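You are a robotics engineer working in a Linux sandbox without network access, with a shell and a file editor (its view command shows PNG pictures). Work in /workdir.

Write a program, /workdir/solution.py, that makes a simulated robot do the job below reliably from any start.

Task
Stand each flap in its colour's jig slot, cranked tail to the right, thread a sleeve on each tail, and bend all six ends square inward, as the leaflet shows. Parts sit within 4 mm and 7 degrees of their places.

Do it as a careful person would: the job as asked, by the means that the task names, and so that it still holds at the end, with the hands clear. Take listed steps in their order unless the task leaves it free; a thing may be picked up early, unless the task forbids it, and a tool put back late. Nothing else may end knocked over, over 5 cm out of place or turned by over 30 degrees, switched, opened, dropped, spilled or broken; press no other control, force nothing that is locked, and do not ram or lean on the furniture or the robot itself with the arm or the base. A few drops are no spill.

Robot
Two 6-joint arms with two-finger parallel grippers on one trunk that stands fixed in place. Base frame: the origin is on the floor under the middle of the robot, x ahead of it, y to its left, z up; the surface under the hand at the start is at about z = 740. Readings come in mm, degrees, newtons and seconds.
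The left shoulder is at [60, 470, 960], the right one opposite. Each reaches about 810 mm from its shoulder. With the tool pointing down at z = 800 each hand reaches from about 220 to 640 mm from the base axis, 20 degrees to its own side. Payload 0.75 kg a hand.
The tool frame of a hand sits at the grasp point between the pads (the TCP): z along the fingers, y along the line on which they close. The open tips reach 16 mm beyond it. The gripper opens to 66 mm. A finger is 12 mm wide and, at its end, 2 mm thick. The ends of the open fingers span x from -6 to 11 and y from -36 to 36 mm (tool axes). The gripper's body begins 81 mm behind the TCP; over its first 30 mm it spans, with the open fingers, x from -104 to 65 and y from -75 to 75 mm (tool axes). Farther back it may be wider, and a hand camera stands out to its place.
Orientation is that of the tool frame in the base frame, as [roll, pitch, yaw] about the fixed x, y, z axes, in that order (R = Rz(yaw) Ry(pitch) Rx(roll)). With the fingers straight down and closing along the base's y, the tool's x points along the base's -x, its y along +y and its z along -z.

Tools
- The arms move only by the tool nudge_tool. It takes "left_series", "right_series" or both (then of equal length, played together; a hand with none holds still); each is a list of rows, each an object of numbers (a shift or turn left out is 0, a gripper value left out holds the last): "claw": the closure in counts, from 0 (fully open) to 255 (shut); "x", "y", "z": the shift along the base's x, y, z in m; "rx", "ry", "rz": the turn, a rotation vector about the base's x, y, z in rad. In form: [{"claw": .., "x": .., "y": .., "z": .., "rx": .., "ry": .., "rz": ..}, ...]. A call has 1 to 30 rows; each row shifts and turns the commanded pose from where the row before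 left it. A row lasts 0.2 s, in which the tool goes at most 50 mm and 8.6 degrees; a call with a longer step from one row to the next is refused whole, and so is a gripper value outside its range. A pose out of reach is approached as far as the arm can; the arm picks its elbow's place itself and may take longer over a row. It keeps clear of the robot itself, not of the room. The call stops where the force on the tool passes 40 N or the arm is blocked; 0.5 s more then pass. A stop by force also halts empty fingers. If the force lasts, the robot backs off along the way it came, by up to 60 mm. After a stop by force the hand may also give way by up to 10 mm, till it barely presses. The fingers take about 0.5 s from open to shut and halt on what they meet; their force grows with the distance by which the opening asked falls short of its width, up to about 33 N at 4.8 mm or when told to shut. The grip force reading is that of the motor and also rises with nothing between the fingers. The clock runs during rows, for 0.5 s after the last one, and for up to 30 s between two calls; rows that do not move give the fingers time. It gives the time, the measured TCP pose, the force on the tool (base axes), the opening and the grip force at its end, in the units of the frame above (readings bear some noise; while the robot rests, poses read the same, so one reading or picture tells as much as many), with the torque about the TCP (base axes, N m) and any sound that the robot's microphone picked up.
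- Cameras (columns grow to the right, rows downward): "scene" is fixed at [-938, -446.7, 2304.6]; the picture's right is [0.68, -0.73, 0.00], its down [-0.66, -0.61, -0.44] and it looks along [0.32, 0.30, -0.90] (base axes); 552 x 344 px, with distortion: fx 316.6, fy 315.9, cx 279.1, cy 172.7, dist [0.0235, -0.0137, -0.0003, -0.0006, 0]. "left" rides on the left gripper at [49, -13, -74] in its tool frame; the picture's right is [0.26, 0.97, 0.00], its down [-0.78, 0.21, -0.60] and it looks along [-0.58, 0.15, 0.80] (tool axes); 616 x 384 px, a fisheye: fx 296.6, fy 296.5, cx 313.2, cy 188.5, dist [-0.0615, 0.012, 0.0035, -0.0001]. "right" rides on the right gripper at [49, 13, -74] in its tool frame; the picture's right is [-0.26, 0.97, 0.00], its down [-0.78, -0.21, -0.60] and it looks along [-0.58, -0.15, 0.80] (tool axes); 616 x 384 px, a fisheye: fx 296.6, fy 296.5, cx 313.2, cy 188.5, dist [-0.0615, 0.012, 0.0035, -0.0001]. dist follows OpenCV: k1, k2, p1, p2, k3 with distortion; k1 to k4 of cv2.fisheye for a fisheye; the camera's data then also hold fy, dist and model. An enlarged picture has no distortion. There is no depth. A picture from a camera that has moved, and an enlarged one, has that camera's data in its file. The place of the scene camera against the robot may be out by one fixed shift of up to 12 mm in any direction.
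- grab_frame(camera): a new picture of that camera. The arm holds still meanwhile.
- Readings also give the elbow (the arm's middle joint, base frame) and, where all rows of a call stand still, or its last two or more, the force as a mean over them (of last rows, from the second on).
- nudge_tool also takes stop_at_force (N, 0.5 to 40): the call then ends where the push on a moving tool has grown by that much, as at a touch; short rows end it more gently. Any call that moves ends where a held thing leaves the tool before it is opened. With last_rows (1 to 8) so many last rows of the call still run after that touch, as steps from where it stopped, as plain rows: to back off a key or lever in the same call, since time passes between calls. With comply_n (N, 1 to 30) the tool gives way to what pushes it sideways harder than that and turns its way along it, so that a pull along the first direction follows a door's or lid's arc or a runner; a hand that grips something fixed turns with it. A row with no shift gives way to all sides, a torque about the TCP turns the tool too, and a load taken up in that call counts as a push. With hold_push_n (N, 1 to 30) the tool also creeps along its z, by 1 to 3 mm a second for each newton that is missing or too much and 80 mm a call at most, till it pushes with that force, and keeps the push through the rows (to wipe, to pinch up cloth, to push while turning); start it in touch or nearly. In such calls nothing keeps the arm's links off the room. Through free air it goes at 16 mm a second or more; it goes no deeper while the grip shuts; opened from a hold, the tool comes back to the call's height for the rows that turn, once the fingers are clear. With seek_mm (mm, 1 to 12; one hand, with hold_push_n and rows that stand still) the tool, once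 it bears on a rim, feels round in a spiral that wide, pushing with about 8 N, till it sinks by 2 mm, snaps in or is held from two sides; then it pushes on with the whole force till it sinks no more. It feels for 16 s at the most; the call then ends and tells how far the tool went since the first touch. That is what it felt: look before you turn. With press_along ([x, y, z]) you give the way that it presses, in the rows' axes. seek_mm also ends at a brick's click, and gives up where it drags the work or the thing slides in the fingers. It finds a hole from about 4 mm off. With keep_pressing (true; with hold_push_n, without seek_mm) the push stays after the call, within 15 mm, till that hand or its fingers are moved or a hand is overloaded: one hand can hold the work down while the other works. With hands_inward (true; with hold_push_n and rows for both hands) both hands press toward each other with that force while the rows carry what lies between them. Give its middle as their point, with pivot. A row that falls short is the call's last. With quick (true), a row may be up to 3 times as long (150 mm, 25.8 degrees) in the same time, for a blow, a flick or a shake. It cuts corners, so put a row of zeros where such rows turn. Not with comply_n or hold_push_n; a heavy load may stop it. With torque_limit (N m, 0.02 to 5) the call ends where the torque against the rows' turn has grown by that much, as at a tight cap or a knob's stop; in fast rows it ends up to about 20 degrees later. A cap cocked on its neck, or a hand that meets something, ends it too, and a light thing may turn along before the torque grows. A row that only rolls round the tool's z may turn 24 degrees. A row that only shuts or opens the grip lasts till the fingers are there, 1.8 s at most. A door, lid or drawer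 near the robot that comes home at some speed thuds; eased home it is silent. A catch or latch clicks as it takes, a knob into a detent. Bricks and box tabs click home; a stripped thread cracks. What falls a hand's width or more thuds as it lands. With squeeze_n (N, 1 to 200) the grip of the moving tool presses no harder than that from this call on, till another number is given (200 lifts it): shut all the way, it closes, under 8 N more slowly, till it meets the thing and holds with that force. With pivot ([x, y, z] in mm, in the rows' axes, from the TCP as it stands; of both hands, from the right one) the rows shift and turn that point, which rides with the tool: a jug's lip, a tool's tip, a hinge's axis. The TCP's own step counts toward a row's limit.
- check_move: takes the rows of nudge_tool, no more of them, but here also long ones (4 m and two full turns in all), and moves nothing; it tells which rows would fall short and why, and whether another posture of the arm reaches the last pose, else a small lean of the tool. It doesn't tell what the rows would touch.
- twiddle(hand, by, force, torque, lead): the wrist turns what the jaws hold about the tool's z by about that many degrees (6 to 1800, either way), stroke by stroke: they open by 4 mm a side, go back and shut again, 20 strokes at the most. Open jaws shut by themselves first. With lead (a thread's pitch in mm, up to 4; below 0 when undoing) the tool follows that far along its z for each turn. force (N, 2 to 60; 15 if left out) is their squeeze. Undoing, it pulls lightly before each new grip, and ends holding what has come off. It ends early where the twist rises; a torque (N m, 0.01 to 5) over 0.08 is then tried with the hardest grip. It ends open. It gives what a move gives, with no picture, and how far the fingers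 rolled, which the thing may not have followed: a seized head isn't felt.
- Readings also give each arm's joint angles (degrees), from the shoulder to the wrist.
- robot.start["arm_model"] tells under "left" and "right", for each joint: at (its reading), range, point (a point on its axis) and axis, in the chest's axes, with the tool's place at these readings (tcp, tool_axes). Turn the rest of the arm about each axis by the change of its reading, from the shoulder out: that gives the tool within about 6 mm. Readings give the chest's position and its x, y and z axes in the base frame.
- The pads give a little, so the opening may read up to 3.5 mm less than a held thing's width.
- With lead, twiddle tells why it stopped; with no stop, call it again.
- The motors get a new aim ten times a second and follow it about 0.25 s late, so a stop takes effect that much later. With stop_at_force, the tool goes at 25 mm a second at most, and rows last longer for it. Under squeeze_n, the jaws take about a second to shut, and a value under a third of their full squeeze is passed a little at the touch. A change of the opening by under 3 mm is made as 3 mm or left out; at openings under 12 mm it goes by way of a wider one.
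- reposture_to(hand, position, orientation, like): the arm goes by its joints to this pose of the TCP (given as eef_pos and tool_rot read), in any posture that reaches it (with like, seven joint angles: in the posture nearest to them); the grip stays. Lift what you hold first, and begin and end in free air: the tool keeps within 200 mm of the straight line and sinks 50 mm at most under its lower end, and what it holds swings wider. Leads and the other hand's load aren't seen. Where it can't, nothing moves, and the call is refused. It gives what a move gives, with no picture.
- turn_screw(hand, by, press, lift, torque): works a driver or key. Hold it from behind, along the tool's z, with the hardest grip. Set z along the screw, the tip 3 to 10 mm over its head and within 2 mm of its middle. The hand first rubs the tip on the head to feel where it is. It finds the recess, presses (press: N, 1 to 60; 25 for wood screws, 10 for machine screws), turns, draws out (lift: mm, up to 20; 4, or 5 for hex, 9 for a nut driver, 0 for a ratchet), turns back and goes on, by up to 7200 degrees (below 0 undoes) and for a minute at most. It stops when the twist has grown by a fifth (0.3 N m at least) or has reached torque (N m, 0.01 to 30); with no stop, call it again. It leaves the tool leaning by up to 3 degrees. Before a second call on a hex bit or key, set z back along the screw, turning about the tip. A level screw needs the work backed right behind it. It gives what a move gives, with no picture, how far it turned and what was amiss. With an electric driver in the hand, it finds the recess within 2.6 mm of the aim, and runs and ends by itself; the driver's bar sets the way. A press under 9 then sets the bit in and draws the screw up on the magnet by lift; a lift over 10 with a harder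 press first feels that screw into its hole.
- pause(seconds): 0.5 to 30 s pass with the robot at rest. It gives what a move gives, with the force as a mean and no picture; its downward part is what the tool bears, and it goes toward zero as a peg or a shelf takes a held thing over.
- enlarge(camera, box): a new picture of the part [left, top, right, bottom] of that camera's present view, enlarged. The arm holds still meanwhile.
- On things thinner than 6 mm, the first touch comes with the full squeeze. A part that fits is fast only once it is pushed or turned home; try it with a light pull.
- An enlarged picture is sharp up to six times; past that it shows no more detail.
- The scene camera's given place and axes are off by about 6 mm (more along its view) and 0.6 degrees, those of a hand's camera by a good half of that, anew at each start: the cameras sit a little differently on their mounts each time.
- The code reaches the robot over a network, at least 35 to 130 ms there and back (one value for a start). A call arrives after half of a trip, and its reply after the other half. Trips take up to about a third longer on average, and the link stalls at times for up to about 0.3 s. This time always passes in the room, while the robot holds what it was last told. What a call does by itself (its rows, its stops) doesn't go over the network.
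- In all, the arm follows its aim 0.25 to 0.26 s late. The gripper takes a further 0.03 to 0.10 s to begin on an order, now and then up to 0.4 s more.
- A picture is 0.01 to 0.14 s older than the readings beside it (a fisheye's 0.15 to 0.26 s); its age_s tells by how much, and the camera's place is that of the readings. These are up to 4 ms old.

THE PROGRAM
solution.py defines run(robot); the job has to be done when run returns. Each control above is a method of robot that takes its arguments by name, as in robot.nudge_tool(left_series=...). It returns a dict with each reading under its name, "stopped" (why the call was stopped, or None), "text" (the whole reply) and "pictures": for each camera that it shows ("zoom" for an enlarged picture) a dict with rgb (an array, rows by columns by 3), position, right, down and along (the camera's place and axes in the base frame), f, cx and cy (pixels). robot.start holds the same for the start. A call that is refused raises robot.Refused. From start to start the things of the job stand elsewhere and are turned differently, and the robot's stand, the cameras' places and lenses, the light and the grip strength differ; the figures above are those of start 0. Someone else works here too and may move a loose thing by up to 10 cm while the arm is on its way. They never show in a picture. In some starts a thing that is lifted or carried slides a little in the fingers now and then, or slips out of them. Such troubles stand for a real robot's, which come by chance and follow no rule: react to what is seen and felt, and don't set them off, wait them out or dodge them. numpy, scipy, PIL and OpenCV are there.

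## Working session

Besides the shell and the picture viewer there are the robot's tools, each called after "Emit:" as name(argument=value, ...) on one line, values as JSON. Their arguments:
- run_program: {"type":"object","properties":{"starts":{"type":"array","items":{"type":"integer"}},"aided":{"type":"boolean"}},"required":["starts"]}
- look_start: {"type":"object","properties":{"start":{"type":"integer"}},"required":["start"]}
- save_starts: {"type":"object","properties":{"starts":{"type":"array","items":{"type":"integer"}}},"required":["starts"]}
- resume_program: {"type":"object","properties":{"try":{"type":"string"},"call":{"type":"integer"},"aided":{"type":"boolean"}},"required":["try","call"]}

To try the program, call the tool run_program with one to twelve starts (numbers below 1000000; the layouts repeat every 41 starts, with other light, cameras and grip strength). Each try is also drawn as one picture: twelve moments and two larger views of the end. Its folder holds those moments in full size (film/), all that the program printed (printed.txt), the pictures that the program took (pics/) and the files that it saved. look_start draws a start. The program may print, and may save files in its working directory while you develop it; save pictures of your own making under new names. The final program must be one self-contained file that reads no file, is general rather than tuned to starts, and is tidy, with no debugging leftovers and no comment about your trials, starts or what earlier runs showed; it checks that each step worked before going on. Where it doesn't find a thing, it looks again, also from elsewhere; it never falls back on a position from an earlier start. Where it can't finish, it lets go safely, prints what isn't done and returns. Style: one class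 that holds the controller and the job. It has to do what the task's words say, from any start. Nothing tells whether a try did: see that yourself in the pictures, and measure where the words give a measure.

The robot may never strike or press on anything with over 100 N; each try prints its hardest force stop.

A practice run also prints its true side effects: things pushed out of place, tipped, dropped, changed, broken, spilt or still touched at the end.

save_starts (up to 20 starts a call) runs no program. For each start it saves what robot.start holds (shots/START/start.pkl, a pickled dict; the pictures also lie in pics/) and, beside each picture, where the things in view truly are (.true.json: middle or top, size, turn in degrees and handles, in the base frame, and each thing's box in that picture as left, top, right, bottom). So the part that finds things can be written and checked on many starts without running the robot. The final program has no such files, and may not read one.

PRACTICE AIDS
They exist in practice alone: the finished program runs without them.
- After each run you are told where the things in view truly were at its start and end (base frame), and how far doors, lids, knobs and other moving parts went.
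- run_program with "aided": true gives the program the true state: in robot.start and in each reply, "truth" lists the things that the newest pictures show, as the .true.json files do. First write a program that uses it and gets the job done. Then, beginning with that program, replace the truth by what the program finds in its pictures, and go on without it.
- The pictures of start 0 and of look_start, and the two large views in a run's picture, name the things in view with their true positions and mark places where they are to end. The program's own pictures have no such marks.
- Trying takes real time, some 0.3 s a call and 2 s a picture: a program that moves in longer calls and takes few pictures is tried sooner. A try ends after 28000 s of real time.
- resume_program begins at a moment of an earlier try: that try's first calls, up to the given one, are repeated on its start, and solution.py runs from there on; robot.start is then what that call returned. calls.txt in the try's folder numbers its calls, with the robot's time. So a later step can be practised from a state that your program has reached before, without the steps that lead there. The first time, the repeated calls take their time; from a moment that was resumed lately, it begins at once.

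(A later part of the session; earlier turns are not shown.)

```bash
cd /workdir; cat runs/019_start0/log.txt | cut -c1-170
```

```text
move c102 t142 right run at [ -7.8  81.1 203.6] err [ 0.   0.9 -0.4] q [38. 12. 94. -2. 49.  2.] dq [ 0.01  0.21 -0.28  0.24  0.24 -0.25] F [-0.8, -1.0, -0.7] w 7.9
joint 5
0.1 [-0.01 -0.02  0.03 -0.   -0.11 -0.  ] [ 0.15  0.23 -0.24  0.04 -0.2   0.03] [ 455.47 -166.37  996.08] [-178.69   27.96 -142.48]
0.2 [-0.   -0.04  0.04 -0.03 -0.2   0.03] [ 0.17  0.19 -0.35 -0.01 -0.24 -0.04] [ 455.47 -166.37  996.08] [-178.74   27.96 -142.6 ]
0.3 [-0.   -0.01 -0.02 -0.02 -0.29  0.03] [ 0.14  0.19 -0.26 -0.03 -0.18 -0.07] [ 455.47 -166.37  996.08] [-178.79   27.96 -142.71]
0.4 [-0.   -0.02 -0.03 -0.02 -0.28  0.03] [ 0.05  0.4   0.4  -0.01  0.11 -0.03] [ 455.47 -166.37  996.08] [-178.85   27.97 -142.82]
0.5 [-0.02 -0.05  0.01 -0.02 -0.35  0.02] [ 0.13  0.5   0.47 -0.    0.11 -0.05] [ 455.47 -166.37  996.08] [-178.9    27.97 -142.93]
0.6 [-0.01 -0.07 -0.01 -0.03 -0.32  0.1 ] [-0.06  0.45  0.3  -0.05  0.01 -0.02] [ 455.47 -166.37  996.08] [-178.95   27.97 -143.05]
0.7 [-0.07 -0.05 -0.05 -0.23  0.02  0.82] [-0.    0.51  0.58 -0.03  0.17 -0.04] [ 455.47 -166.37  996.08] [-179.01   27.97 -143.16]
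0.8 [-0.06 -0.06 -0.08 -0.3   0.04  0.87] [-0.05  0.43  0.86 -0.02  0.4  -0.02] [ 455.47 -166.37  996.08] [-179.06   27.97 -143.27]
0.9 [-0.07 -0.09 -0.05 -0.35  0.08  1.09] [-0.22  0.25  0.25 -0.03  0.04  0.02] [ 455.47 -166.37  996.08] [-179.11   27.97 -143.39]
1.0 [-0.06 -0.08 -0.08 -0.35  0.12  1.1 ] [-0.23  0.41  0.26 -0.07  0.03 -0.03] [ 455.47 -166.37  996.08] [-179.16   27.98 -143.5 ]
1.1 [-0.03 -0.08 -0.1  -0.5  -0.09  1.73] [-0.24 -0.07 -0.52 -0.08 -0.29 -0.02] [ 455.47 -166.37  996.08] [-179.22   27.98 -143.61]
1.2 [-0.01 -0.08 -0.11 -0.52 -0.08  1.78] [-0.1   0.13 -0.27 -0.02 -0.2  -0.  ] [ 455.47 -166.37  996.08] [-179.27   27.98 -143.73]
1.3 [-0.01 -0.08 -0.11 -0.52 -0.08  1.78] [-0.24 -0.03 -0.36 -0.09 -0.2  -0.02] [ 455.47 -166.37  996.08] [-179.32   27.98 -143.84]
1.4 [-0.01 -0.09 -0.1  -0.52 -0.08  1.78] [-0.37  0.09 -0.27 -0.1  -0.19 -0.01] [ 455.47 -166.37  996.08] [-179.38   27.98 -143.95]
1.5 [-0.   -0.1  -0.08 -0.54 -0.15  1.79] [-0.13 -0.06 -0.32 -0.02 -0.12  0.02] [ 455.47 -166.37  996.08] [-179.43   27.98 -144.07]
1.6 [-0.   -0.11 -0.06 -0.54 -0.18  1.79] [ 0.05  0.09 -0.22 -0.06 -0.13 -0.06] [ 455.47 -166.37  996.08] [-179.48   27.98 -144.18]
1.7 [ 0.   -0.11 -0.09 -0.61 -0.06  2.13] [-0.06  0.26  0.45 -0.04  0.2  -0.04] [ 455.47 -166.37  996.08] [-179.54   27.98 -144.29]
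1.8 [ 0.   -0.1  -0.11 -0.61 -0.03  2.13] [-0.15  0.11  0.09 -0.07 -0.01 -0.02] [ 455.47 -166.37  996.08] [-179.59   27.98 -144.41]
1.9 [ 0.01 -0.11 -0.12 -0.61 -0.03  2.14] [ 0.02 -0.01  0.03 -0.03 -0.02 -0.06] [ 455.47 -166.37  996.08] [-179.64   27.98 -144.52]
2.0 [ 0.   -0.12 -0.11 -0.61 -0.03  2.13] [-0.17 -0.02 -0.54 -0.08 -0.37 -0.04] [ 455.47 -166.37  996.08] [-179.7    27.99 -144.63]
2.1 [ 0.   -0.13 -0.07 -0.09 -0.35  2.14] [ 0.17 -0.12 -1.29 -0.02 -0.76 -0.06] [ 455.47 -166.37  996.08] [-179.75   27.99 -144.75]
2.2 [-0.   -0.15 -0.   -0.09 -0.52  2.14] [ 0.03 -0.29 -1.47 -0.09 -0.84 -0.07] [ 455.47 -166.37  996.08] [-179.8    27.99 -144.86]
2.3 [-0.01 -0.16  0.03 -0.08 -0.53  2.31] [ 0.08 -0.23 -1.32 -0.02 -0.8  -0.03] [ 455.47 -166.37  996.08] [-179.85   27.99 -144.97]
2.4 [-0.01 -0.18  0.06 -0.08 -0.53  2.31] [-0.14  0.01 -0.89 -0.06 -0.62 -0.01] [ 455.47 -166.37  996.08] [-179.91   27.99 -145.09]
2.5 [-0.02 -0.16  0.02 -0.07 -0.45  2.3 ] [ 0.11 -0.12 -0.38  0.02 -0.24 -0.02] [ 455.47 -166.37  996.08] [-179.96   27.99 -145.2 ]
2.6 [-0.02 -0.15 -0.   -0.08 -0.41  2.56] [-0.15  0.09 -0.2  -0.06 -0.2  -0.03] [ 455.47 -166.37  996.08] [ 179.99   27.99 -145.31]
2.7 [-0.05 -0.18 -0.01 -0.07 -0.19  2.54] [-0.21  0.3   0.64 -0.07  0.27 -0.03] [ 455.47 -166.37  996.08] [ 179.93   27.99 -145.43]
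2.8 [-0.04 -0.18 -0.03 -0.07 -0.17  2.54] [-0.01  0.23  0.58 -0.01  0.25 -0.01] [ 455.47 -166.37  996.08] [ 179.88   27.99 -145.54]
2.9 [-0.02 -0.2   0.02 -0.12  0.06  2.86] [-0.22  0.32  0.78 -0.04  0.36 -0.01] [ 455.47 -166.37  996.08] [ 179.83   27.99 -145.65]
3.0 [-0.03 -0.21  0.02 -0.11 -0.13  3.1 ] [ 0.05  0.19  0.07 -0.    0.03 -0.04] [ 455.47 -166.37  996.08] [ 179.77   27.99 -145.77]
2.9 [-0.03 -0.2  -0.04 -0.14 -0.1   3.12] [-0.08  0.04 -0.2  -0.06 -0.13 -0.05] [ 455.47 -166.37  996.08] [ 179.83   27.99 -145.65]
2.8 [-0.02 -0.21 -0.05 -0.16 -0.09  3.15] [ 0.16  0.09 -0.19  0.04 -0.1  -0.02] [ 455.47 -166.37  996.08] [ 179.88   27.99 -145.54]
2.7 [-0.01 -0.22 -0.05 -0.17 -0.19  3.16] [-0.02  0.04 -0.26 -0.02 -0.14 -0.04] [ 455.47 -166.37  996.08] [ 179.93   27.99 -145.43]
2.6 [-0.05 -0.2  -0.04 -0.29 -0.2   3.22] [-0.03  0.03  0.08 -0.02  0.04  0.03] [ 455.47 -166.37  996.08] [ 179.99   27.99 -145.31]
2.5 [-0.05 -0.2  -0.04 -0.29 -0.2   3.22] [ 0.04  0.09  0.18 -0.04  0.12 -0.01] [ 455.47 -166.37  996.08] [-179.96   27.99 -145.2 ]
2.4 [-0.05 -0.2  -0.06 -0.29 -0.09  3.22] [ 0.06  0.22  0.35 -0.    0.13 -0.01] [ 455.47 -166.37  996.08] [-179.91   27.99 -145.09]
2.3 [-0.03 -0.21 -0.05 -0.34 -0.16  2.98] [0.12 0.37 0.39 0.1  0.12 0.07] [ 455.47 -166.37  996.08] [-179.85   27.99 -144.97]
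2.2 [-0.05 -0.22 -0.04 -0.35 -0.16  2.91] [-0.16  0.19  0.36 -0.    0.15  0.05] [ 455.47 -166.37  996.08] [-179.8    27.99 -144.86]
2.1 [-0.04 -0.22 -0.05 -0.46 -0.14  2.97] [-0.13  0.01 -0.02 -0.02  0.02  0.02] [ 455.47 -166.37  996.08] [-179.75   27.99 -144.75]
2.0 [-0.03 -0.21 -0.07 -0.46 -0.14  2.98] [-0.28  0.03  0.07 -0.04 -0.    0.04] [ 455.47 -166.37  996.08] [-179.7    27.99 -144.63]
1.9 [-0.02 -0.23 -0.06 -0.46 -0.13  2.98] [-0.14  0.38  0.31 -0.01  0.05  0.03] [ 455.47 -166.37  996.08] [-179.64   27.98 -144.52]
1.8 [-0.02 -0.22 -0.06 -0.62 -0.14  2.92] [ 0.11 -0.22 -0.69  0.07 -0.32  0.04] [ 455.47 -166.37  996.08] [-179.59   27.98 -144.41]
1.7 [-0.01 -0.23 -0.04 -0.62 -0.15  2.93] [-0.12  0.18 -0.27  0.01 -0.24  0.07] [ 455.47 -166.37  996.08] [-179.54   27.98 -144.29]
1.6 [-0.01 -0.23 -0.04 -0.62 -0.15  2.93] [ 0.11 -0.05 -0.5   0.07 -0.33  0.04] [ 455.47 -166.37  996.08] [-179.48   27.98 -144.18]
1.5 [ 0.01 -0.23 -0.06 -0.65 -0.14  2.79] [0.16 0.28 0.39 0.11 0.14 0.07] [ 455.47 -166.37  996.08] [-179.43   27.98 -144.07]
1.4 [-0.01 -0.24 -0.04 -0.5  -0.15  1.86] [ 0.23 -0.12 -0.03  0.06  0.04  0.02] [ 455.47 -166.37  996.08] [-179.38   27.98 -143.95]
1.3 [ 0.   -0.23 -0.06 -0.5  -0.15  1.87] [ 0.11 -0.02  0.04 -0.01  0.02 -0.01] [ 455.47 -166.37  996.08] [-179.32   27.98 -143.84]
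1.2 [ 0.   -0.23 -0.06 -0.5  -0.14  1.87] [-0.17  0.06  0.12 -0.11  0.06 -0.03] [ 455.47 -166.37  996.08] [-179.27   27.98 -143.73]
1.1 [ 0.   -0.23 -0.06 -0.5  -0.14  1.87] [ 0.01  0.05  0.13 -0.06  0.07 -0.04] [ 455.47 -166.37  996.08] [-179.22   27.98 -143.61]
1.0 [-0.   -0.26 -0.02  0.01 -0.16  1.17] [0.22 0.05 0.06 0.09 0.03 0.03] [ 455.47 -166.37  996.08] [-179.16   27.98 -143.5 ]
0.9 [-0.01 -0.25 -0.04  0.01 -0.17  1.16] [ 0.42  0.1   0.25  0.1   0.15 -0.02] [ 455.47 -166.37  996.08] [-179.11   27.97 -143.39]
0.8 [-0.02 -0.23 -0.08 -0.27 -0.15  1.16] [ 0.02 -0.02  0.13  0.05  0.12  0.02] [ 455.47 -166.37  996.08] [-179.06   27.97 -143.27]
0.7 [-0.02 -0.23 -0.09 -0.36 -0.15  1.14] [-0.15  0.05 -0.01 -0.06  0.   -0.05] [ 455.47 -166.37  996.08] [-179.01   27.97 -143.16]
0.6 [-0.02 -0.24 -0.1  -0.37 -0.14  1.14] [-0.08 -0.1  -0.04 -0.02  0.02 -0.01] [ 455.47 -166.37  996.08] [-178.95   27.97 -143.05]
0.5 [-0.02 -0.24 -0.1  -0.37 -0.14  1.14] [-0.19  0.07  0.1  -0.04  0.04 -0.01] [ 455.47 -166.37  996.08] [-178.9    27.97 -142.93]
0.4 [-0.01 -0.23 -0.1  -0.44 -0.14  1.09] [ 0.09  0.04 -0.05  0.12 -0.02  0.09] [ 455.47 -166.37  996.08] [-178.85   27.97 -142.82]
0.3 [-0.02 -0.23 -0.1  -0.43 -0.14  1.01] [-0.05  0.06  0.19  0.05  0.08  0.07] [ 455.47 -166.37  996.08] [-178.79   27.96 -142.71]
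0.2 [-0.01 -0.23 -0.11 -0.43 -0.13  1.02] [-0.21  0.2   0.25  0.05  0.05  0.09] [ 455.47 -166.37  996.08] [-178.74   27.96 -142.6 ]
0.1 [-0.01 -0.24 -0.12 -0.43 -0.12  1.02] [-0.04  0.17  0.22  0.08  0.05  0.06] [ 455.47 -166.37  996.08] [-178.69   27.96 -142.48]
0.0 [-0.01 -0.23 -0.14 -0.43 -0.1   1.02] [0.03 0.22 0.36 0.11 0.16 0.09] [ 455.47 -166.37  996.08] [-178.63   27.96 -142.37]
joint 4
0.1 [ 0.02 -0.01  0.01 -0.07 -0.02  0.05] [ 0.02 -0.08 -0.37  0.08 -0.24  0.08] [ 455.23 -166.57  995.92] [-178.63   27.86 -142.37]
0.2 [ 0.02 -0.01  0.01 -0.07 -0.02  0.05] [ 0.18 -0.06 -0.4   0.13 -0.27  0.06] [ 455.   -166.76  995.75] [-178.63   27.76 -142.37]
0.3 [ 0.   -0.03  0.09 -0.06 -0.14 -0.03] [-0.29 -0.42 -1.54 -0.04 -0.83  0.05] [ 454.76 -166.96  995.59] [-178.63   27.66 -142.38]
0.4 [ 0.04 -0.02  0.08  0.25  0.42 -0.43] [-0.    0.08 -0.05  0.01 -0.1   0.04] [ 454.52 -167.16  995.43] [-178.63   27.56 -142.38]
0.5 [ 0.03 -0.02  0.06  0.31  0.43 -0.56] [0.13 0.1  0.23 0.04 0.13 0.  ] [ 454.28 -167.36  995.27] [-178.62   27.46 -142.38]
0.6 [ 0.03 -0.02  0.06  0.31  0.43 -0.56] [ 0.16 -0.05 -0.11  0.03 -0.05  0.02] [ 454.04 -167.55  995.11] [-178.62   27.36 -142.39]
0.7 [ 0.02 -0.03  0.07  0.31  0.43 -0.57] [ 0.07 -0.15 -0.57 -0.02 -0.31  0.01] [ 453.81 -167.75  994.95] [-178.62   27.26 -142.39]
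0.8 [ 0.01 -0.05  0.13  0.31  0.22 -0.56] [ 0.16 -0.2  -0.72  0.05 -0.37  0.02] [ 453.57 -167.95  994.79] [-178.62   27.16 -142.39]
0.9 [-0.01 -0.06  0.17 -0.04  0.49 -0.64] [-0.04 -0.2  -0.86 -0.01 -0.56  0.  ] [ 453.33 -168.15  994.63] [-178.62   27.06 -142.39]
1.0 [-0.01 -0.07  0.21 -0.04  0.47 -0.64] [ 0.02 -0.19 -0.95 -0.02 -0.62 -0.02] [ 453.09 -168.35  994.48] [-178.61   26.96 -142.4 ]
1.1 [-0.01 -0.03  0.12 -0.05  0.99 -0.62] [0.07 0.11 0.56 0.02 0.28 0.01] [ 452.85 -168.55  994.32] [-178.61   26.86 -142.4 ]
1.2 [ 0.   -0.03  0.11 -0.05  0.99 -0.62] [-0.   -0.07  0.45  0.02  0.28  0.04] [ 452.61 -168.74  994.16] [-178.61   26.76 -142.4 ]
1.3 [-0.01 -0.03  0.11  0.04  0.99 -0.6 ] [-0.02 -0.31 -0.48  0.01 -0.18  0.07] [ 452.37 -168.94  994.01] [-178.61   26.66 -142.4 ]
1.4 [-0.03 -0.03  0.13  0.06  0.98 -0.64] [ 0.26 -0.4  -0.71  0.04 -0.31 -0.02] [ 452.13 -169.14  993.85] [-178.61   26.56 -142.41]
1.5 [-0.04 -0.03  0.15  0.07  0.97 -0.66] [ 0.3  -0.17 -0.6   0.07 -0.31  0.01] [ 451.89 -169.34  993.7 ] [-178.6    26.46 -142.41]
1.6 [-0.   -0.01  0.11  0.17  1.38 -0.62] [0.03 0.23 0.66 0.02 0.33 0.  ] [ 451.65 -169.54  993.54] [-178.6    26.36 -142.41]
1.7 [-0.   -0.02  0.1   0.17  1.39 -0.62] [0.2  0.26 0.62 0.09 0.28 0.04] [ 451.41 -169.74  993.39] [-178.6    26.26 -142.41]
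1.8 [-0.01 -0.02  0.12  0.17  1.38 -0.62] [ 0.13 -0.23 -0.49  0.06 -0.22  0.04] [ 451.17 -169.94  993.23] [-178.6    26.16 -142.42]
1.9 [-0.01 -0.02  0.12  0.17  1.38 -0.62] [ 0.28 -0.04 -0.4   0.11 -0.23  0.03] [ 450.93 -170.14  993.08] [-178.6    26.06 -142.42]
2.0 [-0.05 -0.01  0.11  0.27  1.77 -0.63] [0.17 0.17 0.55 0.04 0.29 0.03] [ 450.68 -170.34  992.93] [-178.59   25.96 -142.42]
2.1 [-0.04 -0.01  0.09  0.27  1.78 -0.63] [ 0.19  0.19  0.7   0.04  0.37 -0.01] [ 450.44 -170.54  992.78] [-178.59   25.86 -142.43]
2.2 [-0.05 -0.    0.09  0.27  1.78 -0.64] [ 0.23 -0.05  0.12  0.1   0.11  0.03] [ 450.2  -170.74  992.63] [-178.59   25.76 -142.43]
2.3 [-0.05  0.    0.09  0.27  1.77 -0.64] [ 0.2  -0.35 -0.66  0.04 -0.29  0.01] [ 449.96 -170.94  992.48] [-178.59   25.66 -142.43]
2.4 [-0.05 -0.01  0.13  0.27  1.77 -0.64] [-0.08 -0.19 -0.51 -0.06 -0.24  0.01] [ 449.72 -171.14  992.32] [-178.59   25.56 -142.43]
2.5 [-0.07  0.01  0.12  0.37  2.03 -0.63] [ 0.06 -0.05 -0.22  0.05 -0.14  0.04] [ 449.47 -171.34  992.18] [-178.58   25.46 -142.44]
2.6 [-0.07 -0.02  0.16  0.37  2.05 -0.64] [ 0.21 -0.16 -0.22  0.08 -0.14  0.03] [ 449.23 -171.54  992.03] [-178.58   25.36 -142.44]
2.7 [-0.08 -0.02  0.18  0.37  2.04 -0.64] [ 0.11 -0.37 -0.6   0.01 -0.22 -0.  ] [ 448.99 -171.75  991.88] [-178.58   25.26 -142.44]
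2.8 [-0.08  0.01  0.16  0.37  2.09 -0.65] [ 0.05 -0.34 -0.58  0.04 -0.22  0.03] [ 448.75 -171.95  991.73] [-178.58   25.16 -142.45]
2.9 [-0.08 -0.    0.18  0.48  2.5  -0.71] [0.11 0.25 0.54 0.05 0.26 0.03] [ 448.5  -172.15  991.58] [-178.58   25.06 -142.45]
3.0 [-0.09 -0.03  0.23  0.48  2.48 -0.71] [ 0.15 -0.15 -0.57  0.03 -0.28 -0.01] [ 448.26 -172.35  991.44] [-178.57   24.96 -142.45]
2.9 [-0.09 -0.02  0.23  0.48  2.47 -0.71] [ 0.07 -0.11 -0.46  0.03 -0.3   0.01] [ 448.5  -172.15  991.58] [-178.58   25.06 -142.45]
2.8 [-0.08 -0.01  0.22  0.5   2.47 -0.74] [0.18 0.09 0.27 0.1  0.1  0.06] [ 448.75 -171.95  991.73] [-178.58   25.16 -142.45]
2.7 [-0.08 -0.06  0.25  0.14  2.49 -0.7 ] [ 0.05  0.15  0.3   0.02  0.14 -0.01] [ 448.99 -171.75  991.88] [-178.58   25.26 -142.44]
2.6 [-0.08 -0.06  0.25  0.14  2.49 -0.7 ] [-0.16 -0.17 -0.13 -0.02 -0.04  0.02] [ 449.23 -171.54  992.03] [-178.58   25.36 -142.44]
2.5 [-0.08 -0.04  0.23  0.14  2.49 -0.7 ] [0.1  0.12 0.27 0.1  0.16 0.03] [ 449.47 -171.34  992.18] [-178.58   25.46 -142.44]
2.4 [-0.08 -0.05  0.29  0.23  1.96 -0.73] [ 0.13 -0.19 -0.59  0.03 -0.33  0.01] [ 449.72 -171.14  992.32] [-178.59   25.56 -142.43]
2.3 [-0.08 -0.05  0.29  0.23  1.96 -0.73] [-0.04 -0.11 -0.13 -0.05 -0.05 -0.02] [ 449.96 -170.94  992.48] [-178.59   25.66 -142.43]
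2.2 [-0.08 -0.05  0.29  0.23  1.96 -0.73] [ 0.04  0.16  0.13 -0.05  0.04 -0.05] [ 450.2  -170.74  992.63] [-178.59   25.76 -142.43]
2.1 [-0.07 -0.03  0.23  0.23  2.02 -0.73] [-0.04  0.12  0.76 -0.03  0.42 -0.03] [ 450.44 -170.54  992.78] [-178.59   25.86 -142.43]
2.0 [-0.08 -0.02  0.2   0.34  2.03 -0.79] [-0.06  0.38  1.06  0.01  0.56  0.01] [ 450.68 -170.34  992.93] [-178.59   25.96 -142.42]
1.9 [-0.08 -0.01  0.14  0.14  1.73 -0.76] [-0.04  0.07  0.48 -0.04  0.25 -0.04] [ 450.93 -170.14  993.08] [-178.6    26.06 -142.42]
1.8 [-0.07 -0.02  0.13  0.14  1.87 -0.75] [-0.03  0.32  0.6  -0.02  0.28  0.01] [ 451.17 -169.94  993.23] [-178.6    26.16 -142.42]
1.7 [-0.1  -0.03  0.12  0.24  1.48 -0.82] [-0.05  0.09 -0.05 -0.07  0.   -0.05] [ 451.41 -169.74  993.39] [-178.6    26.26 -142.41]
1.6 [-0.11 -0.04  0.14  0.24  1.48 -0.82] [ 0.06 -0.12 -0.33  0.02 -0.13  0.  ] [ 451.65 -169.54  993.54] [-178.6    26.36 -142.41]
1.5 [-0.11 -0.04  0.14  0.24  1.48 -0.82] [-0.02 -0.11 -0.3  -0.07 -0.12 -0.03] [ 451.89 -169.34  993.7 ] [-178.6    26.46 -142.41]
1.4 [-0.09 -0.03  0.1   0.22  1.49 -0.73] [-0.    0.04  0.35  0.01  0.26  0.03] [ 452.13 -169.14  993.85] [-178.61   26.56 -142.41]
1.3 [-0.09 -0.02  0.09  0.23  1.49 -0.73] [0.24 0.01 0.5  0.09 0.34 0.01] [ 452.37 -168.94  994.01] [-178.61   26.66 -142.4 ]
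1.2 [-0.09 -0.05  0.14  0.42  1.08 -0.75] [0.12 0.03 0.06 0.05 0.1  0.02] [ 452.61 -168.74  994.16] [-178.61   26.76 -142.4 ]
1.1 [-0.09 -0.05  0.14  0.42  1.08 -0.75] [-0.03 -0.07 -0.31 -0.02 -0.12  0.01] [ 452.85 -168.55  994.32] [-178.61   26.86 -142.4 ]
1.0 [-0.1  -0.05  0.14  0.42  1.08 -0.76] [ 0.07  0.14  0.06  0.   -0.01 -0.  ] [ 453.09 -168.35  994.48] [-178.61   26.96 -142.4 ]
0.9 [-0.11 -0.03  0.16  0.16  0.56 -0.86] [-0.02 -0.15 -0.52  0.01 -0.23 -0.01] [ 453.33 -168.15  994.63] [-178.62   27.06 -142.39]
0.8 [-0.11 -0.03  0.18  0.16  0.55 -0.85] [-0.13 -0.46 -1.24 -0.03 -0.63  0.  ] [ 453.57 -167.95  994.79] [-178.62   27.16 -142.39]
0.7 [-0.11 -0.04  0.22  0.16  0.54 -0.85] [-0.11 -0.29 -0.95 -0.04 -0.48 -0.  ] [ 453.81 -167.75  994.95] [-178.62   27.26 -142.39]
0.6 [-0.11 -0.04  0.22  0.16  0.54 -0.85] [-0.07  0.15  0.12 -0.03 -0.02 -0.02] [ 454.04 -167.55  995.11] [-178.62   27.36 -142.39]
0.5 [-0.1  -0.04  0.2   0.16  0.55 -0.85] [-0.03  0.23  0.15 -0.   -0.03 -0.02] [ 454.28 -167.36  995.27] [-178.62   27.46 -142.38]
0.4 [-0.1  -0.05  0.2   0.15  0.23 -0.84] [ 0.1  -0.02 -0.26 -0.04 -0.09 -0.03] [ 454.52 -167.16  995.43] [-178.63   27.56 -142.38]
0.3 [-0.09 -0.06  0.21  0.15  0.23 -0.83] [ 0.    0.09 -0.26 -0.09 -0.16 -0.08] [ 454.76 -166.96  995.59] [-178.63   27.66 -142.38]
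0.2 [-0.09 -0.04  0.15  0.21  0.27 -0.77] [-0.07  0.43  0.78 -0.03  0.36 -0.01] [ 455.   -166.76  995.75] [-178.63   27.76 -142.37]
0.1 [-0.09 -0.08  0.18  0.21  0.21 -0.77] [ 0.16  0.39  0.8  -0.02  0.4  -0.07] [ 455.23 -166.57  995.92] [-178.63   27.86 -142.37]
0.0 [-0.08 -0.06  0.15  0.21  0.22 -0.77] [-0.1   0.36  0.85 -0.02  0.4   0.01] [ 455.47 -166.37  996.08] [-178.63   27.96 -142.37]
```

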